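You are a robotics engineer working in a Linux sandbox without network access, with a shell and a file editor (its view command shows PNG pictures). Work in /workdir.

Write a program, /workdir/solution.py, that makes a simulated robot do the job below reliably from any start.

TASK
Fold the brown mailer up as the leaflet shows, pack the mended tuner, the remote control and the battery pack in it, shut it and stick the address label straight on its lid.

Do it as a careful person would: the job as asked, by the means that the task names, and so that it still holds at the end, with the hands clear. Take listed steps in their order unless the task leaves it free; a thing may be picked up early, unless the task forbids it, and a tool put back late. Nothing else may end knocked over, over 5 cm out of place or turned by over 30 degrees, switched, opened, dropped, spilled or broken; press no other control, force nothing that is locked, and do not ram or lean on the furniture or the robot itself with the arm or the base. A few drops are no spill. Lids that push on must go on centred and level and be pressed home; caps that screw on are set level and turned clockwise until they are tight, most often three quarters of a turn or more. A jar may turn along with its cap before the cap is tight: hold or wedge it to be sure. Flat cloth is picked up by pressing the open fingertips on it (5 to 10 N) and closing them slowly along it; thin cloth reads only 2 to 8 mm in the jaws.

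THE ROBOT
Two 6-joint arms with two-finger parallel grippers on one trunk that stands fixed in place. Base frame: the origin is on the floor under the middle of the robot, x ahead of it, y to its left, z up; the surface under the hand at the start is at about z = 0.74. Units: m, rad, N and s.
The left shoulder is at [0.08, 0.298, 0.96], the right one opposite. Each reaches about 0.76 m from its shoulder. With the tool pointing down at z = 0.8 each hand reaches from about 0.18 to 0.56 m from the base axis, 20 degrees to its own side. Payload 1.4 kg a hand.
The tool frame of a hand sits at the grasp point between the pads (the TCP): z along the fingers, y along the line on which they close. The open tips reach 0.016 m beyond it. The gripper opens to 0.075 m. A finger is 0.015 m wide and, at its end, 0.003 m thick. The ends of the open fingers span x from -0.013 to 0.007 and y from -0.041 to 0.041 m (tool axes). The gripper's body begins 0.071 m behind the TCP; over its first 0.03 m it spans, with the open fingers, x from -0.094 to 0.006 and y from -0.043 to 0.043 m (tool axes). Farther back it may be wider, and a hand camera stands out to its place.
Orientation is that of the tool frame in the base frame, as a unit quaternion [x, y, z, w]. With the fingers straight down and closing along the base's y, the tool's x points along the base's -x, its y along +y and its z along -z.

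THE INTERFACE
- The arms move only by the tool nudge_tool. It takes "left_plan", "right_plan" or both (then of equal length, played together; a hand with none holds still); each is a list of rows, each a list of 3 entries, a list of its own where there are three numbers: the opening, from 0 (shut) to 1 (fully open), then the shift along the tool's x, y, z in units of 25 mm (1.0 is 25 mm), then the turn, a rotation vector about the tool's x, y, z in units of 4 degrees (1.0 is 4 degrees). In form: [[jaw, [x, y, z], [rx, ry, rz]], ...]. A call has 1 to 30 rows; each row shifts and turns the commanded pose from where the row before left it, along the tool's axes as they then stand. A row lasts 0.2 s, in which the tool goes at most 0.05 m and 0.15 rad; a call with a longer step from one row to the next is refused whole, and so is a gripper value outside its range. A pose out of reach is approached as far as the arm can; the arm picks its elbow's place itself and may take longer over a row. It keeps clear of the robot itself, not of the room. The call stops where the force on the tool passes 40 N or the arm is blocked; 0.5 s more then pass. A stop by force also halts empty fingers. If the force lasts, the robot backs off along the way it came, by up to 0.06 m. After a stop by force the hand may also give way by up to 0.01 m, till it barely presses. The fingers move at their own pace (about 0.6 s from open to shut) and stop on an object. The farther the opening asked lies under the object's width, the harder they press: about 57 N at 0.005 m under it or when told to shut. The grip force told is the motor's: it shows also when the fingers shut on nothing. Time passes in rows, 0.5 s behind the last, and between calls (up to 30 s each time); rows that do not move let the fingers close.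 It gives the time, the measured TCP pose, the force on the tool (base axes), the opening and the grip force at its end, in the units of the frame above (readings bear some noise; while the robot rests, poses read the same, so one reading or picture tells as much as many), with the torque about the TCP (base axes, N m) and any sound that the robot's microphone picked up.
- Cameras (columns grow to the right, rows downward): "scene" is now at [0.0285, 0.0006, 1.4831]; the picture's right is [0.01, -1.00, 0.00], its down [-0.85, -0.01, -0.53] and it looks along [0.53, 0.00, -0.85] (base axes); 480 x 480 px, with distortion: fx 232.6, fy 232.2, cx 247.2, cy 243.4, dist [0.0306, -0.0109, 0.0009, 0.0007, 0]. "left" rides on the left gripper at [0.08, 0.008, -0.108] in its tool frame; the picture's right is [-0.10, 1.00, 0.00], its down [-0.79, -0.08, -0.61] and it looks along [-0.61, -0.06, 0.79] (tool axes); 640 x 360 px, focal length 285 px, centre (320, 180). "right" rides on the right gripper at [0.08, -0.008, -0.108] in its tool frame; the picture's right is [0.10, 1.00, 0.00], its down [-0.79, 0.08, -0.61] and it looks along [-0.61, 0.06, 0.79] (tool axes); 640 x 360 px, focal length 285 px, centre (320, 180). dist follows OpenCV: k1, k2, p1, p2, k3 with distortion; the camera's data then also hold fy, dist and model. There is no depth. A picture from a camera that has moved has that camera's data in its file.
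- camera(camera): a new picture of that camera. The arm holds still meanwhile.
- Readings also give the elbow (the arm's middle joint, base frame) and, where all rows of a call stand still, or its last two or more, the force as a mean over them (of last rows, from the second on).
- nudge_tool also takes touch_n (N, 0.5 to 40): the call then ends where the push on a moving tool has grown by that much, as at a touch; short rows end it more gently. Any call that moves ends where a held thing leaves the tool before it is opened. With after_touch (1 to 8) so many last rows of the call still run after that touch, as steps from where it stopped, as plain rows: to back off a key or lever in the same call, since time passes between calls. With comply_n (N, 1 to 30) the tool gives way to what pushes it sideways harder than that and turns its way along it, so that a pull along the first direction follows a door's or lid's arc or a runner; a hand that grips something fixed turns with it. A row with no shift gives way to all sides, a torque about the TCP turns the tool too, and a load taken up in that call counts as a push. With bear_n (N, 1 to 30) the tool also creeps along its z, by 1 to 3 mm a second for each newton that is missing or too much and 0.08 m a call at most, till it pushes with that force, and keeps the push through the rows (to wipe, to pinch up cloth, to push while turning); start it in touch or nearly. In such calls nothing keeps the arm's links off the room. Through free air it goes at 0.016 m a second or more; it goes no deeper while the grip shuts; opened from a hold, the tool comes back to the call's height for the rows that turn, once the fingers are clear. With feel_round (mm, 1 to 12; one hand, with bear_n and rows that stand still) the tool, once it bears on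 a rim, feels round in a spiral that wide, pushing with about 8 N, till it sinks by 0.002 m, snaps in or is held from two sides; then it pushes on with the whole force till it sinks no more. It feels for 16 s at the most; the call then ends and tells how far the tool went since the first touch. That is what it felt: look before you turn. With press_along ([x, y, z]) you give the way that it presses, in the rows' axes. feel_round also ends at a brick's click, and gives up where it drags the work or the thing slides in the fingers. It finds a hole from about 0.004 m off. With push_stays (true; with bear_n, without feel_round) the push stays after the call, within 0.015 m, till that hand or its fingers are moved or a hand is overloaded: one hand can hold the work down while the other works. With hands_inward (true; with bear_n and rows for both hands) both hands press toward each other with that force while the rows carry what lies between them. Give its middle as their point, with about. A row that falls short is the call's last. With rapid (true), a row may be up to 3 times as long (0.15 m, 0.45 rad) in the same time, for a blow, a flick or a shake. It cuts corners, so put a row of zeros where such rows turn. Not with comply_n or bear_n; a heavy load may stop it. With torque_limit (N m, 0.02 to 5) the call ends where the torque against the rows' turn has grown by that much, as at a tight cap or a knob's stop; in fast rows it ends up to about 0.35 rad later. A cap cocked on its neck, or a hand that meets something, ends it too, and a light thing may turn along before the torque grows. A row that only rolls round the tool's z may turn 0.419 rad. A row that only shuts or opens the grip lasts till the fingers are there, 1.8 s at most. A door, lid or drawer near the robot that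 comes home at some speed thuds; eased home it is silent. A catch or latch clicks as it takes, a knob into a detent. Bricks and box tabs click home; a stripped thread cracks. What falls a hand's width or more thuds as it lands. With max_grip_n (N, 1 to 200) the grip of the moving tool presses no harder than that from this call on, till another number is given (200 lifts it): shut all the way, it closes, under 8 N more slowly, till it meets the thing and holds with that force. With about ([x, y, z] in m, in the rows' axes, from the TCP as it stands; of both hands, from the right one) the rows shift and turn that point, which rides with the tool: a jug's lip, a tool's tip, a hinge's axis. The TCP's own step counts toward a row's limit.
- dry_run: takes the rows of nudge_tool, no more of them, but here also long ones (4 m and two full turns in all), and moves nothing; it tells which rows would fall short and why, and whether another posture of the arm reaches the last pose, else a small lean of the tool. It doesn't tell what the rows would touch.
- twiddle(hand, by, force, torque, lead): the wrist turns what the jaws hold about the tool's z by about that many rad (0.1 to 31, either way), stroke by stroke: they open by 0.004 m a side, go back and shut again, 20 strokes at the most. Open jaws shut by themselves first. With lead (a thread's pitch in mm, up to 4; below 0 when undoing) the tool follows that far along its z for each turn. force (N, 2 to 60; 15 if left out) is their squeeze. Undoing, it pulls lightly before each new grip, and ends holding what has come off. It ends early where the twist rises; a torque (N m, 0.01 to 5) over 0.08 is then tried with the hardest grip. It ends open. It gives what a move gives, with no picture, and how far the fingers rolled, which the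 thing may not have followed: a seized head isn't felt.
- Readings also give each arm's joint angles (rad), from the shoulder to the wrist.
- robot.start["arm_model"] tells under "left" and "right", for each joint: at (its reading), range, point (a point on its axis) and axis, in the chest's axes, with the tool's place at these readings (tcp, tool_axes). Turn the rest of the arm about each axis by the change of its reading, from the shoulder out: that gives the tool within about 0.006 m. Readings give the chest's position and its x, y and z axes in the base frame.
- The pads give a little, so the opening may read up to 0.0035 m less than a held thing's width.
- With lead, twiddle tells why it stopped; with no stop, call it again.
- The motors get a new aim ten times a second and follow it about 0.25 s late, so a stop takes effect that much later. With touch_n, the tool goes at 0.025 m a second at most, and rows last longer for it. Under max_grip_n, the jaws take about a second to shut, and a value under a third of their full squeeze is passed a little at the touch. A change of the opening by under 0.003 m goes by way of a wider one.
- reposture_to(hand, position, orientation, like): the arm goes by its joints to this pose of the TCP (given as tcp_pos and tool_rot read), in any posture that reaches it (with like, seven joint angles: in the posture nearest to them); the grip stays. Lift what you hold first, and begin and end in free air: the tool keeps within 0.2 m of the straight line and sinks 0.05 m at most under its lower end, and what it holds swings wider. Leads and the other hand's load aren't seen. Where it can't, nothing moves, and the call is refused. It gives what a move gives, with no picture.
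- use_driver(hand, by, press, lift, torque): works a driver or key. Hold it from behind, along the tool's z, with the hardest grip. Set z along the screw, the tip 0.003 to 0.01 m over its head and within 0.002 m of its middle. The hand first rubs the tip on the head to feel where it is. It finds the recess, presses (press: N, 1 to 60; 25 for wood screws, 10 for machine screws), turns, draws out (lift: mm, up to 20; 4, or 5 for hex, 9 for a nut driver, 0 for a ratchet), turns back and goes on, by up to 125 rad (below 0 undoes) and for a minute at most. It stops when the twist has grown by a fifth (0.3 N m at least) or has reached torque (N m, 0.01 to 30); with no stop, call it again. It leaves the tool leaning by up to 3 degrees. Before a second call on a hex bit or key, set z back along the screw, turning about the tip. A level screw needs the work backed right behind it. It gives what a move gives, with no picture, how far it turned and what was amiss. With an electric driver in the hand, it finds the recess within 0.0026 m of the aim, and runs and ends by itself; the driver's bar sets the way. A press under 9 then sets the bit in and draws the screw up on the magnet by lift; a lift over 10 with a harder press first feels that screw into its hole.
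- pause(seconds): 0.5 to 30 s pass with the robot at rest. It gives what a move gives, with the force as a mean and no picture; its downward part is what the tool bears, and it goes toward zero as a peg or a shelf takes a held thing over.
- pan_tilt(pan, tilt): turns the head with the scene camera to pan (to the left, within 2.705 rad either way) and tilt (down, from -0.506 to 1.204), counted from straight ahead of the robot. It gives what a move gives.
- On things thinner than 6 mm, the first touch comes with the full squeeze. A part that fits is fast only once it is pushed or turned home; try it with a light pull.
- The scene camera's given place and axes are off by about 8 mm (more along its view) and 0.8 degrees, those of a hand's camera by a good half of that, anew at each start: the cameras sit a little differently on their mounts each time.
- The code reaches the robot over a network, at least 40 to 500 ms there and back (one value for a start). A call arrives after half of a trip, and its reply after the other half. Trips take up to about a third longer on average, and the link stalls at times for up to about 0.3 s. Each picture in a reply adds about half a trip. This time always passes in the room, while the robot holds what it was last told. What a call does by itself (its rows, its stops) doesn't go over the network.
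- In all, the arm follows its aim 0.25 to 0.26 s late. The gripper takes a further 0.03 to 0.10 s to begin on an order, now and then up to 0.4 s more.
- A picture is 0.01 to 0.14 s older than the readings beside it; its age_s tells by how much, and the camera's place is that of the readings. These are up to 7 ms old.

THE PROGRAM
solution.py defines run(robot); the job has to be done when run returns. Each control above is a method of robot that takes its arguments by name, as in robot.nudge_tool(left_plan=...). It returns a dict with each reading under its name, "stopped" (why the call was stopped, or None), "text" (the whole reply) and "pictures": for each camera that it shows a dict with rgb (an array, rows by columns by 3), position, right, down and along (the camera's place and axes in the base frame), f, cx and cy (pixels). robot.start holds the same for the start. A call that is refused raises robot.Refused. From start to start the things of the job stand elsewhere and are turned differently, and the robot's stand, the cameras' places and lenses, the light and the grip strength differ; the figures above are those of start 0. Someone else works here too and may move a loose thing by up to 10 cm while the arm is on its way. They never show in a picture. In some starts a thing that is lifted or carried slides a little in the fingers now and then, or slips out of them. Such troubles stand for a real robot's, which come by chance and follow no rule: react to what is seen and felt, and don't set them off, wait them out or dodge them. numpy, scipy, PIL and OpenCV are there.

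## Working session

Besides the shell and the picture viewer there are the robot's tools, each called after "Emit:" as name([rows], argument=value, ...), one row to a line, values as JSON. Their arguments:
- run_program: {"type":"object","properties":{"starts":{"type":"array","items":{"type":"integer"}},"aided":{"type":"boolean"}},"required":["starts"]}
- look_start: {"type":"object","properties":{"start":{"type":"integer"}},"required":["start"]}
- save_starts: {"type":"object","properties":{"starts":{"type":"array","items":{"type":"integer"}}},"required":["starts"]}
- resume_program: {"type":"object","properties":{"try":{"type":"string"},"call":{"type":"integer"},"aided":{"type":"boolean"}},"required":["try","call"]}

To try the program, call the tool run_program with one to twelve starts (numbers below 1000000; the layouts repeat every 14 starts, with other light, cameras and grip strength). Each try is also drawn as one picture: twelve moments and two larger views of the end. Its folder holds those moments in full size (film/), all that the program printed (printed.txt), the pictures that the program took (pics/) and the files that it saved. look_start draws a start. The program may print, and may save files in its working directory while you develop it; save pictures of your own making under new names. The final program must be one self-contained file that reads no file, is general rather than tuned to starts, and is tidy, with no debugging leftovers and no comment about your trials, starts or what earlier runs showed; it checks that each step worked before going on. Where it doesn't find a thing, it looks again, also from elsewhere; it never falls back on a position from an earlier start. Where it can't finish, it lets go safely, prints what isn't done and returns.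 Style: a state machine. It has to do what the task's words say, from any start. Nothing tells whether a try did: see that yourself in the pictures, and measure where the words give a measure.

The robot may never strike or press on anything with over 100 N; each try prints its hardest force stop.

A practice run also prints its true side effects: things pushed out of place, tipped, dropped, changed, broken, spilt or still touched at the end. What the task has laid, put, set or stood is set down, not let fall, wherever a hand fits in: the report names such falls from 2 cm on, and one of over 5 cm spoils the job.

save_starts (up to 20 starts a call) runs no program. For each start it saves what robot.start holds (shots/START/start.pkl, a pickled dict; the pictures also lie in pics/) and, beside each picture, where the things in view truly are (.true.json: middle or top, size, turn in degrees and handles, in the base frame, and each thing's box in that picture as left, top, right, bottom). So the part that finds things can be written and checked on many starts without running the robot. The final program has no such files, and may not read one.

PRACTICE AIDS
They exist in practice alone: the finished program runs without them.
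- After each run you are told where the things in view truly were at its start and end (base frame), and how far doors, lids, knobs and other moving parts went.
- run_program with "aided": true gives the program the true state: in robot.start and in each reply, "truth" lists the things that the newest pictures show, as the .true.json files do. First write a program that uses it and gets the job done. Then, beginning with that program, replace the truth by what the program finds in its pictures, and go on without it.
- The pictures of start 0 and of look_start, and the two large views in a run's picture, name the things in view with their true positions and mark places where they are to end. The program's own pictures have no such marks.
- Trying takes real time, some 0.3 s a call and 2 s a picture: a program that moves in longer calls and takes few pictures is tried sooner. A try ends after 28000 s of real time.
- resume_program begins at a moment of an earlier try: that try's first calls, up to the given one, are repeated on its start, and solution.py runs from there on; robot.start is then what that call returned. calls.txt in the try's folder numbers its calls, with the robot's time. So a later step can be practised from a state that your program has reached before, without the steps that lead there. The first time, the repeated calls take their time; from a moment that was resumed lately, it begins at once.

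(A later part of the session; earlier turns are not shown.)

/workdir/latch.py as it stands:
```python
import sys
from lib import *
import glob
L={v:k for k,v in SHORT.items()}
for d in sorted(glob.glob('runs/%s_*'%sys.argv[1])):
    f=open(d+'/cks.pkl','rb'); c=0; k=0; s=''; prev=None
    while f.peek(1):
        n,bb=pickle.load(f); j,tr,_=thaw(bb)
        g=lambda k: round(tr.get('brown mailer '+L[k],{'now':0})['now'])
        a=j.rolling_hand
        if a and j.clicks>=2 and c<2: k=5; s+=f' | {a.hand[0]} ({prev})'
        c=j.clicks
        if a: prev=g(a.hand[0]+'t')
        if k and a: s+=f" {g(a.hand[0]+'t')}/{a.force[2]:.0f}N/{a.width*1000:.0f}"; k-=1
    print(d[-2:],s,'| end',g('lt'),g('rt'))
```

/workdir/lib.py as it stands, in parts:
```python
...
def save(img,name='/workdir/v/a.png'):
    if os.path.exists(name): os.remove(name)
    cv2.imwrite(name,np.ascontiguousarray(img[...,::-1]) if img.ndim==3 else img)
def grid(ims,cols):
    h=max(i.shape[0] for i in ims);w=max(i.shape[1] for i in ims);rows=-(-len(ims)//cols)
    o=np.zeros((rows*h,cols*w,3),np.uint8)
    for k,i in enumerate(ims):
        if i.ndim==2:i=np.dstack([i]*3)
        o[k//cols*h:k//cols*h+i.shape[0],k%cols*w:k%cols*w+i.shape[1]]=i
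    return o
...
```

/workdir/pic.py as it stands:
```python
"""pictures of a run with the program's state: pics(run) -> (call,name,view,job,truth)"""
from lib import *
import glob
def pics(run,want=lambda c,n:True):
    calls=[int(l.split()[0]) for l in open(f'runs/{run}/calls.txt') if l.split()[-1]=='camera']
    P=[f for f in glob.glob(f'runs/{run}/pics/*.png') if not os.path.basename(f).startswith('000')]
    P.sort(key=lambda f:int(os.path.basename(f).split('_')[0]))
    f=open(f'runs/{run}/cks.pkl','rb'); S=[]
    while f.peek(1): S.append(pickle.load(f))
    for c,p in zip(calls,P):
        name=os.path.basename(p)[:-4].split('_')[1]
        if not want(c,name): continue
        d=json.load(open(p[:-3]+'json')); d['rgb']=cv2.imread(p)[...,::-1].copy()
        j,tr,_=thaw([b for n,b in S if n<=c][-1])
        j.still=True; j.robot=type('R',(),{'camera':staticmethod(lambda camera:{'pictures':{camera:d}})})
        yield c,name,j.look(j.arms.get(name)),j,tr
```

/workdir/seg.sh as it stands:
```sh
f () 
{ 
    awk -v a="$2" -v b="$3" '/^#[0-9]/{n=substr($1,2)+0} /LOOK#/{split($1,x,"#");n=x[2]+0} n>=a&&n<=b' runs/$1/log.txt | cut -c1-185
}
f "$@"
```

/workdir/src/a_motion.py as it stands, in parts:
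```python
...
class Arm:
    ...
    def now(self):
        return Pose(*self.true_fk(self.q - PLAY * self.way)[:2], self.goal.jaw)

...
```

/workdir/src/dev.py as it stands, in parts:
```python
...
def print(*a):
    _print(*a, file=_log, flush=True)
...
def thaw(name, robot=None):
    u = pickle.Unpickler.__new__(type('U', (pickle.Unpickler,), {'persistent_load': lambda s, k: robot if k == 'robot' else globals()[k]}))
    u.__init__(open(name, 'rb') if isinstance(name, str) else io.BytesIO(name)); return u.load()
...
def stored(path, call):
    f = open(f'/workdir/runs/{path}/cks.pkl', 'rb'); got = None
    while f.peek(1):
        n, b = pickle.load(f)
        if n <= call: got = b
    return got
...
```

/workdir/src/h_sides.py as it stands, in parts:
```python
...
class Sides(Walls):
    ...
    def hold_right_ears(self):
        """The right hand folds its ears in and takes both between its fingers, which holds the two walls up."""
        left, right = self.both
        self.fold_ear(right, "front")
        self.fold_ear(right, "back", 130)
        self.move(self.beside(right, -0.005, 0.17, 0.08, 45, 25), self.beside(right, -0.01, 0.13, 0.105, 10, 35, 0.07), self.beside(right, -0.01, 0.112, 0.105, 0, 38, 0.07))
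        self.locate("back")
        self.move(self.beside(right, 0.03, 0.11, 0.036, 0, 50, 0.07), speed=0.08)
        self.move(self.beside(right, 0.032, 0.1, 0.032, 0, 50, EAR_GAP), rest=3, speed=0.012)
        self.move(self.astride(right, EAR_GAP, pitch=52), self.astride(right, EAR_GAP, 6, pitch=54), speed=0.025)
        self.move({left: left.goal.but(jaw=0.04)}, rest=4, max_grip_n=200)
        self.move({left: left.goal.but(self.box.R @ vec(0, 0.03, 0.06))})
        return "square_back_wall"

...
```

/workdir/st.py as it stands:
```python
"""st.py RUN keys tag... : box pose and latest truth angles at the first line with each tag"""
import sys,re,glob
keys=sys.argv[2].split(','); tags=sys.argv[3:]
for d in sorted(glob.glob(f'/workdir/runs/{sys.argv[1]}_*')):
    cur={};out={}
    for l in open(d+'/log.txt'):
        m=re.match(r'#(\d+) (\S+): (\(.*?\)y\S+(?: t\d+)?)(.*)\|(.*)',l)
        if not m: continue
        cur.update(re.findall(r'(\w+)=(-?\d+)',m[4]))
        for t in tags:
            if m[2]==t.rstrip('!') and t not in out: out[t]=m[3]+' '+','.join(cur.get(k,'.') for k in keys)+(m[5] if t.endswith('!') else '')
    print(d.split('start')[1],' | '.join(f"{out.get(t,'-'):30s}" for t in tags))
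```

```bash
cd /workdir; for r in runs/10[56]_*; do echo "${r#runs/} $(grep 'LOOK.*square_back_wall' $r/log.txt | awk '{$1="";$3="";$4="";$5="";$6=""; printf "%s |", $0}' | sed 's/square_back_wall//g; s/  */ /g')"; done; python3 st.py 106 B,Lid,lw,rw square_back_wall+18 square_back_wall+19 square_back_wall+20
```

```text
105_start56  +8 F=90/90 B=61/61 | +13 B=87/87 lw=-4/4 | +22 B=87/88 lw=-3/3 | +27 F=92/91 B=86/88 |
105_start57 
105_start58  +8 F=92/91 B=66/66 | +13 B=87/89 lw=-7/4 | +22 B=85/89 lw=-4/2 | +27 F=88/89 B=88/89 lw=-3/2 |
105_start59  +8 F=91/91 B=64/65 | +13 B=87/88 lw=-4/5 | +22 B=87/89 T=-6 lw=-2/3 | +27 F=92/89 B=86/89 T=-8 |
105_start61  +8 F=92/92 B=64/64 | +13 B=86/88 lw=-2/5 | +22 B=88/90 T=-5 | +27 F=91/91 B=89/90 T=-5 |
105_start62  +8 F=92/92 B=64/64 | +13 B=89/88 lw=-2/6 | +22 B=87/89 | +27 F=91/90 B=86/89 |
105_start63  +8 F=91/91 B=63/62 | +13 B=86/88 lw=-8/4 | +22 B=89/90 lw=-5/0 | +27 F=90/91 B=89/90 |
105_start64  +8 F=91/91 B=60/61 | +13 B=85/87 lw=-1/4 | +22 B=90/90 | +27 F=91/90 B=90/90 |
105_start65  +8 F=91/92 B=67/66 T=3 | +13 B=88/88 T=9 | +22 B=87/88 T=4 | +27 F=92 B=88/88 T=7 |
105_start66  +8 F=92/92 B=65/64 T=10 | +13 B=87/88 T=9 lw=-0/6 | +22 B=87/88 | +27 F=89/89 B=87/88 |
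105_start68  +8 F=91/92 B=62/62 | +13 B=86/89 Lid=-2/-6 lw=-1/4 | +22 B=90/92 | +27 F=92/91 B=90/92 |
105_start69  +8 F=92/92 B=65/64 | +13 B=87/89 lw=-4/3 | +22 B=87/90 | +27 F=93 B=86/90 |
106_start57  +8 F=92/92 B=62/63 | +13 B=84/81 Lid=-2 lw=-2/3 | +22 B=87/87 T=3 lw=-1/3 | +25 T=4 | +27 F=88/91 B=88/87 T=3 |
106_start64  +8 F=91/91 B=60/61 | +13 B=86/88 lw=-4/4 | +22 B=89/91 lw=-3/3 | +27 F=90/89 B=90/91 lw=-2/3 |
106_start68  +8 F=92/92 B=59/60 | +13 B=83/85 lw=-1/5 | +22 B=88/90 | +27 F=91/92 B=88/90 |
106_start70  +8 F=92/92 B=61/61 | +13 B=86/88 lw=-6/5 | +22 B=89/92 | +27 F=89/91 B=89/92 |
106_start71  +8 F=91/91 B=62/62 | +13 B=86/90 lw=-3/3 | +22 B=89/92 T=-6 | +27 F=88/89 B=91/92 T=-7 |
106_start72  +8 F=91/92 B=63/62 | +13 B=85/87 lw=-2/5 | +22 B=88/91 | +27 F=93/90 B=88/91 |
106_start73  +8 F=90/91 B=64/64 | +13 B=84/88 Lid=-0/-6 lw=-2/5 | +22 B=89/91 | +27 F=90/90 B=90/91 |
106_start74  +8 F=91/91 B=62/62 | +13 B=85/87 lw=-2/4 | +22 B=87/90 | +27 F=89/88 B=88/90 |
106_start75  +8 F=89/90 B=64/64 | +13 B=87/88 lw=-1/5 | +22 B=86/88 | +27 F=91/91 B=86/88 |
106_start76  +8 F=92/91 B=65/66 | +13 B=85/88 Lid=0/-4 lw=-5/5 | +22 B=87/91 | +27 F=93 B=88/91 |
106_start77  +8 F=90/90 B=64/64 | +13 B=86/89 lw=-4/4 | +22 B=90/92 lw=-3/1 | +27 F=90/90 B=90/92 lw=-3/1 | +8 F=92/91 B=66/68 lw=-7/95 | +13 B=79 lw=-6/95 | +8 F=90/92 B=63/64 lw=-1/95 | +13 B=95 lw=-1/95 | +22 B=95/65 | +27 F=65/87 B=94/65 |
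106_start81  +8 F=92/92 B=62/63 | +13 B=87/90 lw=-5/4 | +22 B=88/90 lw=-4/3 | +27 F=93/91 B=89/90 lw=-2/3 |
57 (421,37)y6 86,-6,3,-0          | (421,37)y6 86,-6,-5,-0         | (421,37)y6 86,-6,3,-0         
64 (444,-13)y3 90,-9,3,0          | (444,-13)y3 90,-9,-4,0         | (444,-13)y3 90,-9,3,0         
68 (433,-44)y0 t2 90,-9,4,1       | (433,-44)y0 t1 90,-12,-6,1     | (432,-44)y0 t1 90,-12,1,1     
70 (441,9)y4 t1 92,-6,3,1         | (442,8)y4 t1 92,-6,-9,1        | (441,8)y4 t1 92,-6,-2,1       
71 (439,37)y5 92,-6,2,-0          | (439,37)y5 92,-6,-9,-0         | (439,37)y5 92,-6,-2,-0        
72 (441,-21)y-1 91,-5,4,-0        | (441,-21)y-1 91,-5,-9,-0       | (441,-21)y-1 91,-5,-0,-0      
73 (441,-38)y4 91,-4,-0,1         | (442,-38)y4 t1 91,-12,-11,1    | (441,-38)y4 t1 91,-12,-3,1    
74 (437,5)y5 89,-5,4,1            | (438,5)y5 89,-11,-6,1          | (437,5)y5 89,-11,1,1          
75 (457,-47)y0 t1 88,-6,3,1       | (457,-47)y0 t1 88,-6,-2,1      | (457,-47)y0 t1 88,-6,-2,1     
76 (446,95)y5 90,-4,3,-0          | (446,95)y5 90,-8,-5,-0         | (446,95)y5 90,-8,-1,-0        
77 (439,-10)y4 t1 92,0,3,-0       | (440,-10)y3 t1 92,0,-9,-0      | (439,-10)y3 t1 92,0,1,-0      
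81 (438,-24)y-6 t1 90,-8,3,0      | (438,-24)y-6 t1 90,-8,-4,0     | (437,-24)y-5 t1 90,-8,3,0     
```

```bash
cd /workdir; sed -n 1,200p src/g_walls.py
```

```text
# ---------------------------------------------------------------- the back and front walls

ONE_CARD = (0.0014, 0.0045)  # what the jaws read on one layer of card
SET_WALL = 54  # a wall that rests steeper than this has been bent far over
WALL_SWING = ((15, 32, -22), (30, 28, -15), (50, 22, -5), (70, 10, 14), (86, 0, 30))  # back wall, wing and slant of the fingers


def holds(arm, widths):
    return widths[0] < arm.width < widths[1]


class Walls(Bench):
    wall_is_set = False

    def side_is_up(self, arm):
        return self.folds["outer", arm.side] > 20

    def by_wing(self, arm, back, lid, wing, slant, jaw=0.0, push=(0, 0, 0), out=0.0, u=0.192):
        """A pinch on the hand's own wing of the lid, the fingers slanting toward the wall."""
        s, out = arm.side, out - 0.014
        pose = self.on(("wing", s), {"back": back, "lid": lid, ("wing", s): wing},
                       (u + out * sind(slant), s * (0.135 + out * cosd(slant)), CARD / 2), ori(-s * (90 + slant), 90, -s * 90), jaw)
        return pose.but(push=self.box.R @ vec(*push))

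    def at_wing_edge(self, tilt, deg, along=0.0, down=0.0, beyond=0.0, above=0.0):
        """The left hand's outer finger against the edge of its wing, bent by deg, pushing along the card."""
        ray, normal = vec(0, cosd(deg), sind(deg)), vec(0, -sind(deg), cosd(deg))
        push = crease_moment(deg, 0.114) / 0.065 * normal * (along > 0) - along * ray - down * Z
        return {self.left: self.at(vec(0.208, 0.092, 0.002 + above) + (0.065 + beyond) * ray, rot(X, -tilt) @ ori(0, 18), JAW_MAX, push, 1)}

    def on_flat_lid(self):
        return self.at((0.195, -0.025, 0.005), ori(45, 33))

    def square_blank(self):
        self.drag(self.flat_place, 0.05, 0.11, 0.004)
        return "bend_wing"

    def bend_wing(self):
        """The right hand holds the lid down. The left one lifts the wing's edge by friction, till a fingertip fits under it."""
        left, right = self.both
        edge = self.at_wing_edge
        self.move({right: self.on_flat_lid().but(0.05 * Z), **edge(10, 0, beyond=0.01, above=0.06)}, speed=0.2)
        self.locate(LEFT_WING)
        self.hold_down(right, self.on_flat_lid(), 14)
        for force in (8, 9, 7, 8, 10, 6) * 2:
            if self.folds[LEFT_WING] > 4:
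                break
            self.move(edge(10, 0, beyond=0.008, above=0.025), edge(10, 0, beyond=0.006, above=0.01))
            self.move(edge(10, 0, beyond=0.006), speed=0.02)
            self.move(*[edge(10, 0, along, down) for along, down in ((1, 0), (1, 7), (2, 0), (2, 7), (force - 1, 5), (force, 2))], speed=0.04)
            self.move(edge(10, 15, force), edge(8, 34, force))
            slipped = (left.goal.p - left.now.p) @ self.box.R[:, 1] > 0.015
            self.move(edge(10, 16, 3.0), edge(10, 16, beyond=0.012))
            if slipped:
                self.locate(LEFT_WING)
            else:
                self.folds[LEFT_WING] = 6
        require(self.folds[LEFT_WING] > 4, "the wing's edge could not be lifted from the table")
        if self.folds[LEFT_WING] < 17:
            self.move(edge(22, 0, beyond=0.005, above=0.012))
            self.move(edge(22, 0, beyond=0.002), speed=0.02)
            self.move(edge(22, 0, 2, beyond=-0.002), edge(22, 12, 4, beyond=-0.003, above=-0.008), speed=0.04, rest=0)
            self.move(edge(20, 35, 3, above=-0.012), edge(15, 62, 1, above=-0.02), speed=0.07)
            self.move(edge(15, 30, beyond=0.015))
            self.folds[LEFT_WING] = 27
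        return "take_wing"

    def take_wing(self):
        left, right = self.both
        self.move({left: self.by_wing(left, 0, 0, 35, -25, 0.04, out=0.05)}, speed=0.2)
        self.locate(LEFT_WING)
        require(self.folds[LEFT_WING] > 15, "the wing does not stay bent")
        bent = max(35, self.folds[LEFT_WING])
        self.move({left: self.by_wing(left, 0, 0, bent, -25, 0.04, out=0.045).but(-0.015 * Z)})
        self.move({left: self.by_wing(left, 0, 0, bent, -25, 0.03, out=0.02).but(-0.003 * Z)},
                  {left: self.by_wing(left, 0, 0, bent, -25, 0.012).but(0.002 * Z)}, speed=0.05)
        self.move({left: self.by_wing(left, 0, 0, 35, -25)}, speed=0.03, rest=6, max_grip_n=25)
        require(holds(left, ONE_CARD), "the wing is not between the fingers")
        self.folds[LEFT_WING] = 33
        self.let_up(right)
        return "raise_back_wall"

    def retake_wing(self):
        """A hand takes its wing where the half-raised back wall holds it in the air."""
        self.wall_is_set = self.folds["back"] > SET_WALL
        arm = self.right if self.wall_is_set and self.box.yaw < self.fold_place.yaw else self.left

        def round_wing(jaw, out=0.0):
            back, lid = self.folds["back"], self.folds["lid"]
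            slant = np.interp(back + lid, *np.transpose(WALL_SWING)[::2])
            return {arm: self.by_wing(arm, back, lid, max(self.folds["wing", arm.side], 44 - 0.8 * (back + lid), -5), slant, jaw, out=out)}

        if not self.wall_is_set:
            self.drag(Frame(self.flat_place.o + 0.02 * X, 0), 0.0, 0.11, 0.004)
        self.move({arm: self.at((0.02, arm.side * 0.24, 0.17), ori(-arm.side * 70, 45), 0.06)}, round_wing(0.06, 0.06), speed=0.15)
        self.locate("back", "lid")
        self.move(round_wing(0.06, 0.05), round_wing(0.05 if self.wall_is_set else 0.03), speed=0.06)
        self.grip([arm], 0.0, 60 if self.wall_is_set else 25, rest=6)
        require(holds(arm, ONE_CARD), "the wing is not between the fingers")
        if not self.wall_is_set:
            return "raise_back_wall"
        if arm is self.right:
            return "raise_front_wall"
        self.slide([arm], self.fold_place)
        return "set_back_wall"

    def raise_back_wall(self):
        """The left hand swings lid and wall up by the wing while the right one holds the floor."""
        left, right = self.both

        def on_floor():
            return self.at((-0.015, 0.04, 0.005), ori(55, 32))

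        self.move({right: on_floor().but(0.03 * Z)}, speed=0.2)
        self.hold_down(right, on_floor(), 14)
        self.move(*[{left: self.by_wing(left, back, min(10, back / 3), wing, slant, push=1.8 * vec(-sind(back), 0, cosd(back)))}
                    for back, wing, slant in WALL_SWING if back > self.folds["back"]], speed=0.06, max_grip_n=12)
        self.move({left: self.by_wing(left, 84, 3, 0, 30, push=(-1.5, 0, -4))}, max_grip_n=60, rest=3)
        require(holds(left, ONE_CARD), "the wing slipped from the fingers")
        self.folds.update({"back": 82, "lid": 5, LEFT_WING: 2})
        self.let_up(right)
        return "set_back_wall"

    def set_back_wall(self):
        """Held by both wings the wall is bent far over, to stay up, and the lid a little back, out of the sides' way."""
        left, right = self.both

        def wings(back, lid, push=(0, 0, 0)):
            return {left: self.by_wing(left, back, lid, min(lid, 0), 30, push=push), right: self.by_wing(right, back, lid, 0, max(24, 0.29 * (back + lid)), push=push)}

        def open_at(out):
            return {right: self.by_wing(right, self.folds["back"], self.folds["lid"], 0, 28, 0.06, out=out)}

        self.move({right: self.at((-0.03, -0.1, 0.1), ori(55, 35, 30), 0.06)}, open_at(0.06), speed=0.15)
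        self.locate("back")
        self.move(open_at(0.05), open_at(0), speed=0.08)
        self.grip([right], 0.0, 60, rest=5)
        require(all(holds(arm, ONE_CARD) for arm in self.both), "a wing is not between the fingers")
        self.move(wings(80, 0))
        if not self.wall_is_set:
            self.box = Frame([0.405, *self.fold_place.o[1:]], self.fold_place.yaw)
            self.move(wings(80, 0), speed=0.06)
            self.folds["back"] = 72
            self.locate("back")
            self.move(wings(85, 3, (-1.5, 0, -5)), wings(100, 8, (-2, 0, -5)), wings(118, 6, (-1.5, 0, -3.5)), wings(136, 7, (-1, 0, -2.8)), speed=0.06, rest=4)
            self.move(wings(130, -26, (-1, 0, -4)), speed=0.05, rest=3)
            self.move(wings(110, -10, (-1, 0, -2)), wings(88, -6), speed=0.06)
        self.box = self.fold_place
        self.move(wings(88, -6, (0.4, 0, 0)), speed=0.06)
        self.move({left: self.by_wing(left, 86, -7, 0, 30, 0.06)}, rest=4, max_grip_n=200)
        self.move({left: self.by_wing(left, 88, -7, 0, 25, 0.06, out=0.052)}, {left: self.at((-0.03, 0.17, 0.15), ori(-75, 40), JAW_MAX)}, speed=0.15)
        self.folds.update({"back": 84, "lid": -7, LEFT_WING: -3})
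        return "raise_front_wall"

    def raise_front_wall(self):
        """The right hand lifts its side of the mailer by the wing, so that the left one can take the front wall and turn it up."""
        left, right = self.both

        def lifted(deg, down=0.0):
            pivot, turn = self.box.out((0, 0.16, 0)), rot(self.box.R[:, 0], -deg)
            return {right: Pose(pivot + turn @ (level.p - pivot), turn @ level.R, 0.0, -down * Z)}

        def under(u, z, tilt, jaw=JAW_MAX):
            return {left: self.at((u, 0.03, z), rot(Y, -tilt) @ ori(-90, 38), jaw, finger=-1)}

        def wall_at(deg, jaw=0.0, down=0.0, radius=0.044):
            v, pitch = (0.07, 15) if self.side_is_up(left) else (0.04, 38)
            return {left: self.at((-0.064 - radius * cosd(deg), v, 0.002 + radius * sind(deg)), rot(Y, deg - 90) @ ori(-90, pitch), jaw, -down * Z)}

        self.box = self.wall_place
        level = self.by_wing(right, 80, -2, 0, 23)
        for _ in range(3):
            self.move(lifted(6), lifted(0), speed=0.06)
            self.move(under(-0.16, 0.11, 15), speed=0.2)
            self.locate("front", "back")
            if self.folds["front"] > 28:
                self.move(wall_at(max(40, self.folds["front"]), 0.05, radius=0.09), {**lifted(0, 3), **wall_at(48, 0.03)}, speed=0.06)
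            else:
                self.move(lifted(22), speed=0.06)
                self.move(under(-0.165, 0.055, 18), under(-0.158, 0.022, 26), speed=0.08)
                self.move(under(-0.135, 0.013, 38), under(-0.116, 0.011, 45, 0.065), under(-0.109, 0.016, 46, 0.032), speed=0.05)
                self.move({**lifted(10), **under(-0.102, 0.028, 46, 0.014)}, {**lifted(0, 3), **wall_at(46)}, speed=0.04, max_grip_n=40)
            self.move(wall_at(48), rest=4, max_grip_n=40)
            if holds(left, (ONE_CARD[0], 0.01)):
                break
            self.move({**lifted(0), **under(-0.17, 0.05, 30, 0.04)})
        require(holds(left, (ONE_CARD[0], 0.01)), "the front wall is not between the fingers")
        self.move(wall_at(60, down=2), wall_at(75, down=3), wall_at(92, down=4), speed=0.06, max_grip_n=200)
        require(holds(left, (ONE_CARD[0], 0.01)), "the front wall slipped from the fingers")
        self.move({right: self.by_wing(right, 78, -3, 0, 23, 0.07)}, rest=3)
        self.move({right: self.by_wing(right, 80, -3, 10, 23, 0.07, out=0.055)}, {right: self.at((0.01, -0.19, 0.13), ori(70, 48, 20), 0.06)}, speed=0.15)
        self.folds.update({"front": 86, "back": 71})
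        self.locate("front", "back")
        require(self.folds["back"] > SET_WALL, "the back wall does not stay up")
        self.slide_home(left, self.fold_place)
        self.bear_on(left, 8)
        return "hold_right_ears"
```

```bash
cd /workdir; grep -B1 -A2 'passed its limit' runs/10[56]_*/log.txt | cut -c1-220 | head -40; python3 latch.py 106 | cut -c1-220 | head -30; cat mock.py | head -30
```

```text
runs/106_start71/log.txt-#76 carry+1: (360,23)y-20  | le(-29,-6,-27)F(-29,-6,-4)
runs/106_start71/log.txt:   !! stopped in row 15 (left hand): the force on the tool passed its limit at 40 N (the readings are from after the stop); the commanded pose is now the measured one
runs/106_start71/log.txt-#80 carry+1: (360,23)y-20  | le(15,5,-21)F(-14,-5,-3)
runs/106_start71/log.txt-#81 carry+1: (360,23)y-20  | le(-13,-7,-26)F(8,2,2)
--
runs/106_start77/log.txt-   LOOK#285 roll_side+20 q0.33 2.1s mv(9,-27,-3) err(-1,-1,-0.3) Lid=6 lt=78/-7 lw=3/64
runs/106_start77/log.txt:   !! stopped in row 13 (left hand): the force on the tool passed its limit at 40 N (the readings are from after the stop); the commanded pose is now the measured one
runs/106_start77/log.txt-#289 roll_side+21: (451,-48)y-3 lbe=94 lt=17 li=10 lw=150 | le(-3,54,18)F(-6,14,16)
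runs/106_start77/log.txt-#290 roll_side+22: (451,-48)y-3 lfe=95 lbe=95 lt=27 li=5 | le(3,25,18)F(2,3,10)w10.5
--
runs/106_start77/log.txt-   LOOK#400 retake_wing+13 q0.37 0.4s mv(-4,-9,-2) err(0,-2,1.5) B=67/68 Lid=-11/-6 lw=-13/95
runs/106_start77/log.txt:   !! stopped in row 6 (left hand): the force on the tool passed its limit at 40 N (the readings are from after the stop); the commanded pose is now the measured one
runs/106_start77/log.txt-   !! miss left 12 [  4  62  87 -54   8  20]
runs/106_start77/log.txt-#404 retake_wing+14: (440,-29)y-3  | le(-1,0,-4)F(1,-1,1)
57  | l (70) 91/21N/12 91/22N/12 91/21N/12 91/21N/12 91/24N/12 | r (71) 86/19N/12 88/19N/12 91/19N/12 91/20N/12 91/21N/12 | end 89 87
64  | l (78) 91/21N/12 91/24N/13 91/24N/13 91/22N/13 91/26N/13 | r (76) 88/17N/11 91/22N/14 91/22N/9 91/21N/12 91/22N/13 | end 88 87
68  | l (69) 80/26N/13 80/26N/13 82/27N/9 84/25N/13 84/-1N/13 | r (69) 85/21N/13 86/20N/9 86/22N/13 86/22N/13 87/23N/13 | end 80 85
70  | l (79) 80/26N/12 81/26N/9 83/26N/12 84/26N/12 85/26N/9 | r (70) 88/22N/13 89/23N/13 89/23N/13 89/23N/13 89/26N/13 | end 86 87
71  | l (70) 80/24N/12 80/24N/12 81/24N/9 82/24N/12 81/-1N/13 | r (70) 83/21N/13 83/21N/13 83/20N/13 83/20N/13 83/20N/12 | end 78 82
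72  | l (71) 84/21N/13 85/22N/13 88/21N/13 90/22N/13 90/24N/13 | r (71) 87/20N/12 89/20N/13 91/20N/13 91/20N/13 91/24N/13 | end 89 87
73  | l (70) 88/18N/12 89/20N/13 90/19N/13 90/20N/13 90/22N/13 | r (73) 90/22N/13 90/23N/13 91/23N/13 91/23N/13 91/25N/13 | end 88 87
74  | l (78) 84/-2N/11 88/16N/11 92/23N/13 92/22N/9 92/22N/13 | r (75) 81/-2N/11 84/16N/11 91/19N/13 91/20N/9 91/20N/13 | end 90 88
75  | l (75) 91/21N/13 91/23N/13 91/22N/13 91/21N/13 91/22N/13 | r (78) 82/16N/11 90/22N/13 90/22N/9 90/21N/13 90/23N/13 | end 89 87
76  | l (76) 91/26N/13 91/26N/13 91/27N/13 91/26N/13 91/27N/13 | r (71) 90/22N/13 90/24N/13 90/23N/13 90/23N/13 90/23N/13 | end 89 88
77  | end 13 0
81  | l (70) 90/20N/13 90/23N/14 91/22N/14 90/20N/14 90/23N/14 | r (75) 91/24N/13 91/27N/13 91/26N/13 91/26N/13 91/26N/13 | end 89 87
"""Kinematic stand-in for the robot: catches crashes and reach problems offline."""
import sys, pickle, json, runpy, os, numpy as np
from scipy.spatial.transform import Rotation as Rot
sys.path.insert(0,'/workdir/src')
import kin
class Mock:
    class Refused(Exception): pass
    def __init__(s,n):
        s.start=pickle.load(open(f'/workdir/shots/{n}/start.pkl','rb'))
        T={}
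        for c in ['scene','left','right']:
            for t in json.load(open(f'/workdir/shots/{n}/pics/000_{c}.true.json'))['things']: T[t['name']]=t
        s.truth=list(T.values()); s.start['truth']=s.truth
        s.K={h:kin.Kin(s.start,h) for h in('left','right')}
        s.q={h:k.q0.copy() for h,k in s.K.items()}; s.qc={h:k.q0.copy() for h,k in s.K.items()}
        s.c={h:k.fk(k.q0) for h,k in s.K.items()}; s.w={h:0.075 for h in s.K}; s.t=0; s.calls=0
    def adopt(s,j):
        s.j=j;s.truth=[]
        for h,a in j.arms.items():
            s.q[h]=a.q.copy();s.qc[h]=a.q.copy();s.c[h]=(a.sent.p.copy(),a.sent.R.copy())
    def rep(s):
        r={'stopped':None,'text':'t: 0','t':s.t,'truth':s.truth,'pictures':{}}
        for h in s.K:
            r[h+'_joint angles']=list(np.insert(s.q[h],2,0)); r[h+'_gripper_width']=s.w[h]; r[h+'_ft_force']=[0,0,0]; r[h+'_torque']=[0,0,0]; r[h+'_gripper_force']=0
            p,R=s.K[h].fk(s.q[h]); r[h+'_tcp_pos']=list(p); r[h+'_tool_rot']=list(Rot.from_matrix(R).as_quat())
        return r
    def nudge_tool(s,**kw):
        s.calls+=1
        n=max(len(kw.get(h+'_plan',[])) for h in s.K);assert n<=30;worst={}
        for i in range(n):
```

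```bash
cd /workdir; bash seg.sh 106_start71 60 110 | cut -c1-170; grep -n PLAN runs/106_start71/log.txt runs/106_start57/log.txt | cut -c1-200
```

```text
#60 pick_up+7: (360,23)y-20  | le(11,6,-4)F(-1,1,2)
#61 pick_up+8: (360,23)y-20  | le(10,6,-3)F(-1,0,1)
#62 pick_up+9: (360,23)y-20  | le(11,6,-2)F(1,1,0)
#63 carry+1: (360,23)y-20  | le(8,4,3)F(2,2,-2)
#64 carry+1: (360,23)y-20  | le(2,2,-1)F(-2,-2,0)
#65 carry+1: (360,23)y-20  | le(-2,0,-3)F(0,1,1)
#66 set_down+4: (360,23)y-20  | le(-3,-1,-4)F(0,1,5)
#67 set_down+5: (360,23)y-20  | le(3,3,0)F(-1,1,-2)
#68 set_down+7: (360,23)y-20  | le(2,2,3)F(-1,1,-2)
## make_room call 68 t 111 13:49:12
PLAN battery pack [0.66 0.24] -75 (90, 25) -> [0.6  0.37] 7 1s
#69 pick_up+3: (360,23)y-20  | le(1,1,-2)F(-8,-1,-1)
   FIND batter left m1.50 [665. 236.] -70.0 err(6,1,1.0) z0.748 t0
#73 pick_up+7: (360,23)y-20  | le(7,1,5)F(-8,-3,5)
#74 pick_up+8: (360,23)y-20  | le(-1,0,-2)F(5,0,7)
#75 pick_up+9: (360,23)y-20  | le(0,1,-2)F(9,1,-1)
#76 carry+1: (360,23)y-20  | le(-29,-6,-27)F(-29,-6,-4)
   !! stopped in row 15 (left hand): the force on the tool passed its limit at 40 N (the readings are from after the stop); the commanded pose is now the measured one
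#80 carry+1: (360,23)y-20  | le(15,5,-21)F(-14,-5,-3)
#81 carry+1: (360,23)y-20  | le(-13,-7,-26)F(8,2,2)
#82 set_down+4: (360,23)y-20  | le(0,-1,-3)F(6,1,6)
#83 set_down+5: (360,23)y-20  | le(-1,-1,-1)F(-8,-3,0)
#84 set_down+7: (360,23)y-20  | le(23,8,2)F(-18,-8,-5)
## make_room call 84 t 138 13:49:50
## square_blank call 84 t 138 13:49:50
#86 drag+12: (360,23)y-20  | le(-2,1,-2)F(-5,0,0) re(1,0,-2)F(-1,-4,0)
   LOOK#90 drag+13 q0.37 0.3s mv(1,-0,-0) err(1,-0,-0.0) T=5
#91 drag+14: (360,23)y-20  | le(-3,1,-5)F(-1,1,2) re(-2,-3,-3)F(0,0,2)
#92 drag+15: (360,23)y-20  | le(-2,0,0)F(1,1,10) re(-2,0,1)F(1,1,9)
#93 drag+16: (359,32)y-10  | le(-2,-2,0)F(4,-1,2) re(-12,-9,1)F(-5,-6,11)
#94 catch_up+6: (364,33)y-7  | le(-5,0,0)F(3,-1,1) re(13,11,3)F(-4,-2,2)
#95 catch_up+6: (364,33)y-7  | le(-4,0,0)F(2,-2,3) re(14,14,2)F(1,2,3)
#96 catch_up+6: (363,33)y-7  | le(-4,1,0)F(-2,-1,1) re(12,13,1)F(3,5,8)
#97 drag+18: (363,33)y-8  | le(2,0,1)F(0,-1,-2) re(1,0,1)F(-1,0,-2)
   LOOK#101 drag+20 q0.40 0.5s mv(4,3,-8) err(0,-0,1.0) T=5
#102 drag+12: (363,33)y-8  | le(0,-1,-3)F(-5,0,0) re(-3,-3,-5)F(3,1,-1)
   LOOK#106 drag+13 q0.38 0.3s mv(-0,0,-0) err(0,0,0.8) T=5
#107 drag+14: (363,33)y-8  | le(-5,1,-4)F(0,1,3) re(-2,-1,-4)F(1,0,1)
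#108 drag+15: (363,33)y-8  | le(-3,0,0)F(0,-1,8) re(-3,-2,0)F(0,0,10)
#109 drag+16: (361,33)y-4  | le(0,1,1)F(5,-1,4) re(-5,-3,2)F(-7,-3,8)
#110 catch_up+6: (361,33)y-4  | le(-1,1,0)F(4,0,3) re(-5,-3,2)F(-6,-4,9)
runs/106_start71/log.txt:20:PLAN [0.36 0.03] [array([-0.1, -0.5,  0.8,  4.2,  0.6,  0.5]), array([-0.3, -0.5,  0.7,  5.1, -1.5,  0.3])]
runs/106_start71/log.txt:23:PLAN remote control [0.44 0.33] -10 (0, 20) -> [0.5  0.34] 5 1s
runs/106_start71/log.txt:36:PLAN mended tuner [0.29 0.27] -14 (0, 10) -> [0.35 0.34] 8 0s
runs/106_start71/log.txt:49:PLAN battery pack [0.66 0.24] -75 (90, 25) -> [0.6  0.37] 7 1s
runs/106_start57/log.txt:20:PLAN [0.36 0.03] [array([-0.1, -0.6,  0.7,  4.2,  0.7,  0.4]), array([-0.2, -0.2,  0.6,  4.9, -1.3,  0.5])]
runs/106_start57/log.txt:23:PLAN remote control [0.44 0.33] -10 (0, 20) -> [0.5  0.34] 5 1s
runs/106_start57/log.txt:36:PLAN mended tuner [0.29 0.27] -12 (0, 10) -> [0.35 0.34] 8 0s
runs/106_start57/log.txt:49:PLAN battery pack [0.66 0.23] -75 (90, 25) -> [0.6  0.37] 7 1s
```

```bash
cd /workdir; python3 - <<'E'
from lib import *
for run in('106_start71','106_start57'):
  for c in range(69,85):
    j,tr,_=thaw(stored(run,c)); a=j.left
    print(c,np.degrees(a.q).round(1),np.degrees(a.q_goal).round(1),a.goal.p.round(3),a.now.p.round(3),a.force,tr['battery pack']['centre'])
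  print(np.degrees(a.limits).round().T)
E
```

```text
69 [ 9.4 55.1 57.4 40.  99.3 21.7] [ 9.3 54.6 57.8 40.1 99.3 21.6] [0.624 0.226 0.821] [0.625 0.226 0.819] [-7.7  1.7 -0.6] [0.659, 0.235, 0.748]
70 [ 9.4 55.1 57.2 40.4 99.3 21.7] [ 9.3 54.6 57.8 40.1 99.3 21.6] [0.624 0.226 0.821] [0.625 0.226 0.82 ] [-7.7  2.5  0.1] [0.659, 0.235, 0.748]
71 [ 9.4 55.1 57.2 40.4 99.3 21.7] [ 9.3 54.6 57.8 40.1 99.3 21.6] [0.624 0.226 0.821] [0.625 0.226 0.82 ] [-7.3  1.7 -0.3] [0.659, 0.235, 0.748]
72 [ 9.4 55.1 57.2 40.4 99.3 21.7] [ 9.3 54.6 57.8 40.1 99.3 21.6] [0.624 0.226 0.821] [0.625 0.226 0.82 ] [-7.3  1.7 -0.3] [0.659, 0.235, 0.748]
73 [  7.6  74.1  31.6  46.  100.6  24.8] [  7.8  73.8  32.7  46.5 100.7  25. ] [0.665 0.236 0.767] [0.672 0.235 0.772] [-8.6 -0.1  4.8] [0.659, 0.235, 0.748]
74 [  7.5  76.1  33.3  44.3 100.6  24.9] [  7.8  74.9  35.2  43.  100.7  25. ] [0.665 0.236 0.747] [0.665 0.237 0.745] [ 5.  -1.9  6.7] [0.659, 0.235, 0.748]
75 [  7.5  75.5  34.1  43.5 100.7  25.1] [  7.8  74.9  35.2  43.  100.7  25. ] [0.665 0.236 0.747] [0.666 0.237 0.745] [ 9.3 -2.1 -1. ] [0.659, 0.24, 0.748]
76 [  7.5  75.4  25.2  59.5 100.8  25.1] [  7.8  73.7  24.1  55.2 100.7  24.9] [0.665 0.236 0.807] [0.636 0.241 0.78 ] [-29.3   4.1  -4.4] [0.618, 0.246, 0.776]
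77 [ -3.   75.7  29.1  70.5 114.1  92.1] [ -3.8  73.   24.1  79.4 114.3  93.2] [0.6   0.37  0.807] [0.611 0.36  0.761] [-12.3  -0.1   0.9] [0.581, 0.366, 0.748]
78 [ -3.   77.5  28.6  70.6 114.2  91.7] [ -3.8  73.   24.1  79.4 114.3  93.2] [0.6   0.37  0.807] [0.606 0.36  0.747] [ 1.7  0.4 -0.8] [0.586, 0.367, 0.748]
79 [ -3.   77.5  28.6  70.6 114.2  91.7] [ -3.8  73.   24.1  79.4 114.3  93.2] [0.6   0.37  0.807] [0.606 0.36  0.747] [ 0.9 -0.8 -0.3] [0.586, 0.367, 0.748]
80 [ -3.8  73.3  28.6  71.5 114.4  93.3] [ -3.8  73.   24.1  79.4 114.3  93.2] [0.6   0.37  0.807] [0.616 0.369 0.785] [-14.6  -0.4  -2.6] [0.593, 0.374, 0.78]
81 [ -3.9  77.4  33.1  70.3 114.4  93.4] [ -3.8  74.7  32.2  70.2 114.3  93.4] [0.6   0.37  0.756] [0.586 0.368 0.729] [ 7.8 -1.   1.5] [0.587, 0.374, 0.748]
82 [ -3.9  74.8  34.9  67.4 114.4  93.4] [ -3.8  75.2  33.4  68.6 114.3  93.4] [0.6   0.37  0.747] [0.6   0.369 0.744] [ 5.6 -1.   5.6] [0.587, 0.374, 0.748]
83 [ -3.9  75.1  33.9  68.5 114.6  93.6] [ -3.8  75.2  33.4  68.6 114.3  93.4] [0.6   0.37  0.747] [0.599 0.369 0.746] [-8.6  0.   0.1] [0.589, 0.375, 0.748]
84 [ -3.8  70.5  28.8  71.  114.3  93.2] [ -3.8  73.   24.1  79.4 114.3  93.2] [0.6   0.37  0.807] [0.625 0.37  0.808] [-19.7  -1.1  -5.3] [0.582, 0.374, 0.748]
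[[-142.  -82.   24.  -82.    8. -112.]
 [ 167.  112.  169.   82.  172.  112.]]
69 [ 9.5 56.4 55.5 41.4 99.3 22. ] [ 9.4 55.7 55.8 41.2 99.4 21.9] [0.626 0.225 0.821] [0.625 0.225 0.816] [-7.2  1.4 -0.4] [0.659, 0.235, 0.748]
70 [ 9.5 56.4 55.3 41.4 99.4 22. ] [ 9.4 55.7 55.8 41.2 99.4 21.9] [0.626 0.225 0.821] [0.626 0.225 0.818] [-6.3  2.2 -0.5] [0.659, 0.235, 0.748]
71 [ 9.5 56.4 55.3 41.4 99.4 22. ] [ 9.4 55.7 55.8 41.2 99.4 21.9] [0.626 0.225 0.821] [0.626 0.225 0.818] [-6.3  2.2 -0.5] [0.659, 0.235, 0.748]
72 [  7.5  72.4  33.3  46.3 100.6  25.1] [  7.9  75.9  28.6  48.7 100.7  25.1] [0.667 0.236 0.767] [0.668 0.237 0.777] [-7.2  1.2 -0.7] [0.659, 0.235, 0.748]
73 [  7.9  77.8  29.9  46.3 100.7  25.3] [  7.9  76.6  31.7  44.9 100.7  25.1] [0.667 0.236 0.747] [0.666 0.238 0.744] [-5.6  1.1  4.3] [0.659, 0.235, 0.748]
74 [  8.   76.4  31.6  44.8 100.7  25. ] [  7.9  76.6  31.7  44.9 100.7  25.1] [0.667 0.236 0.747] [0.669 0.236 0.749] [-4.6  1.1 -1.3] [0.662, 0.24, 0.752]
75 [  8.   70.8  30.4  55.5 100.7  25. ] [  7.9  73.8  24.1  54.7 100.7  25. ] [0.667 0.236 0.807] [0.645 0.239 0.799] [-38.3   5.6  -6.1] [0.617, 0.246, 0.774]
76 [ -4.7  71.5  35.8  76.6 114.6  93.8] [ -3.7  73.   24.1  79.4 114.3  93.3] [0.6   0.37  0.807] [0.565 0.375 0.771] [-7.5 -0.6 -0.8] [0.556, 0.382, 0.774]
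77 [ -4.   71.7  38.5  73.3 115.1  93.3] [ -3.7  75.2  31.2  70.9 114.3  93.5] [0.6   0.37  0.756] [0.566 0.375 0.758] [-3.6 -0.7 12.4] [0.556, 0.382, 0.765]
78 [ -4.   70.3  41.4  71.2 115.2  93.4] [ -3.7  75.6  32.5  69.3 114.3  93.5] [0.6   0.37  0.747] [0.565 0.375 0.757] [ 0.   0.4 16.9] [0.557, 0.382, 0.765]
79 [ -4.   71.4  42.4  69.4 115.4  93.8] [ -3.7  75.6  32.5  69.3 114.3  93.5] [0.6   0.37  0.747] [0.565 0.376 0.744] [-9.   0.8  8.4] [0.556, 0.381, 0.748]
80 [ -4.   69.9  32.9  75.7 114.5  93.4] [ -3.7  73.   24.1  79.4 114.3  93.3] [0.6   0.37  0.807] [0.587 0.375 0.795] [-6.1  0.3 -0.9] [0.551, 0.38, 0.748]
81 [ 22.7  28.1 108.2  24.1  76.  -24.5] [ 22.7  27.8 107.8  18.2  79.1 -24.6] [0.457 0.126 0.804] [0.427 0.13  0.797] [-0.2 -0.7 -1.8] [0.551, 0.38, 0.748]
82 [ 25.4  29.3 107.   25.8  73.2 -31.4] [ 25.   28.3 106.8  20.6  75.8 -33.1] [0.446 0.107 0.804] [0.416 0.11  0.795] [-4.3  2.2  0.8] [0.551, 0.38, 0.748]
83 [ 25.4  29.4 107.   25.9  73.2 -31.4] [ 25.   28.3 106.8  20.6  75.8 -33.1] [0.446 0.107 0.804] [0.416 0.111 0.794] [-4.1  1.7  0.7] [0.551, 0.38, 0.748]
84 [ 25.4  29.4 107.   25.9  73.2 -31.4] [ 25.   28.3 106.8  20.6  75.8 -33.1] [0.446 0.107 0.804] [0.416 0.111 0.794] [-4.1  1.7  0.7] [0.551, 0.38, 0.748]
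[[-142.  -82.   24.  -82.    8. -112.]
 [ 167.  112.  169.   82.  172.  112.]]
```

```bash
cd /workdir; bash seg.sh 106_start57 72 135 | cut -c1-200 | head -70; sed -n '74,78p' runs/106_start57/calls.txt | cut -c1-300
```

```text
#72 pick_up+7: (360,23)y-20  | le(0,1,11)F(-7,-1,-1)
#73 pick_up+8: (360,23)y-20  | le(-2,1,-2)F(-6,-1,4)
#74 pick_up+9: (360,23)y-20  | le(1,1,2)F(-5,-1,-1)
#75 carry+1: (360,23)y-20  | le(-22,-4,-7)F(-38,-8,-6)
#76 carry+1: (360,23)y-20  | le(-34,-8,-35)F(-7,-3,-1)
#77 carry+1: (360,23)y-20  | le(-34,-7,3)F(-3,-2,12)
#78 set_down+4: (360,23)y-20  | le(-35,-7,11)F(0,0,17)
#79 set_down+5: (360,23)y-20  | le(-35,-7,-3)F(-9,-2,8)
#80 set_down+7: (360,23)y-20  | le(-14,0,-12)F(-6,-2,-1)
## make_room call 80 t 146 13:49:48
## square_blank call 80 t 146 13:49:48
#82 drag+12: (360,23)y-20  | le(-29,-8,-9)F(-5,1,1) re(4,-4,-7)F(-1,-3,0)
   LOOK#86 drag+13 q0.38 0.4s mv(1,1,0) err(1,1,0.1) T=4 lw=6
#87 drag+14: (360,23)y-20  | le(-38,-9,-10)F(0,-1,2) re(1,-7,-8)F(1,-1,5)
#88 drag+15: (360,23)y-20  | le(-39,-10,-1)F(1,0,13) re(0,-7,2)F(-1,-3,15)
#89 drag+16: (357,35)y-9  | le(-36,-15,0)F(5,-2,3) re(-11,-13,2)F(-6,-5,14)
#90 catch_up+6: (373,46)y-4  | le(-29,-2,2)F(-2,0,1) re(12,14,4)F(-4,-5,5)
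#91 catch_up+6: (375,47)y-4  | le(-5,0,7)F(-2,-1,0) re(12,17,4)F(0,3,5)
#92 catch_up+6: (375,47)y-4  | le(1,1,9)F(-3,-1,0) re(11,16,3)F(2,4,8)
#93 drag+18: (375,47)y-4  | le(-27,-8,0)F(-1,1,-1) re(1,2,-1)F(1,2,-2)
   LOOK#97 drag+20 q0.40 0.3s mv(15,17,-4) err(-0,1,0.7) 
#98 drag+12: (375,47)y-4  | le(-31,2,-11)F(-4,1,0) re(3,-3,-6)F(-3,-3,1)
   LOOK#102 drag+13 q0.39 0.3s mv(0,-0,0) err(-0,0,0.7) 
#103 drag+14: (375,47)y-4  | le(-40,4,-10)F(1,0,1) re(-1,-6,-8)F(0,0,3)
#104 drag+15: (375,47)y-4  | le(-35,3,-2)F(0,0,15) re(-2,-4,1)F(0,-1,13)
#105 drag+16: (366,39)y0  | le(-33,5,0)F(5,3,4) re(4,2,3)F(2,4,6)
#106 catch_up+6: (366,38)y0  | le(-27,-4,4)F(-2,1,0) re(2,2,3)F(1,3,5)
#107 catch_up+6: (366,38)y0  | le(-2,-10,10)F(-1,1,-1) re(2,2,2)F(3,4,5)
#108 catch_up+6: (366,38)y0  | le(3,-1,10)F(-2,0,0) re(2,1,2)F(2,5,5)
#109 drag+18: (366,38)y0  | le(-25,1,1)F(0,0,-2) re(1,0,-3)F(0,1,-3)
   LOOK#113 drag+20 q0.40 0.4s mv(7,7,-0) err(0,-0,0.5) 
## bend_wing call 113 t 190 13:50:57
#114 bend_wing+4: (366,38)y0  | le(-32,4,-26)F(-5,1,0) re(3,-6,-5)F(-6,-4,0)
   LOOK#118 bend_wing+5 q0.39 0.4s mv(-0,1,0) err(0,1,0.6) lw=17/0
#119 hold_down+1: (366,38)y0  | re(3,-9,-7)F(0,0,4)
#120 hold_down+2: (366,38)y0  | re(6,-6,4)F(-2,-2,5)
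#121 hold_down+3: (366,38)y0  | re(4,-6,0)F(0,0,17)
#122 bend_wing+22: (366,38)y0  | le(-33,2,-13)F(3,0,10)
#123 bend_wing+23: (366,38)y0  | le(-32,6,-1)F(2,2,16)
#124 bend_wing+24: (366,38)y0  | le(-35,-17,0)F(-4,1,1)
#125 bend_wing+25: (366,38)y0  | le(-37,-11,-24)F(-5,1,0)
#126 bend_wing+26: (366,38)y0  | le(-28,3,-25)F(7,-1,-2)
## take_wing call 126 t 210 13:51:26
#127 take_wing+2: (366,38)y0  | le(-38,4,-24)F(0,0,1)
   LOOK#131 take_wing+3 q0.36 0.4s mv(0,-0,-0) err(0,0,0.4) lw=-0/0
take_wing: the wing does not stay bent
## FAILED take_wing
## release call 134 t 214 13:51:38
74 132.0 s nudge_tool
75 133.7 s nudge_tool
76 138.3 s nudge_tool
77 140.5 s nudge_tool
78 142.3 s nudge_tool
```

```bash
cd /workdir; python3 - <<'E'
from pic import *
ims=[]
for c,n,v,j,tr in pics('106_start57',lambda c,n:c in(70,71) or (n=='scene' and 30<c<90)):
    print(c,n); im=v.rgb.copy()
    if n=='scene': im=cv2.resize(im,None,fx=1.6,fy=1.6)
    ims.append(im)
save(grid([ims[0],ims[-1],ims[1]],3))
E
```

```text
44 scene
71 left
86 scene
```

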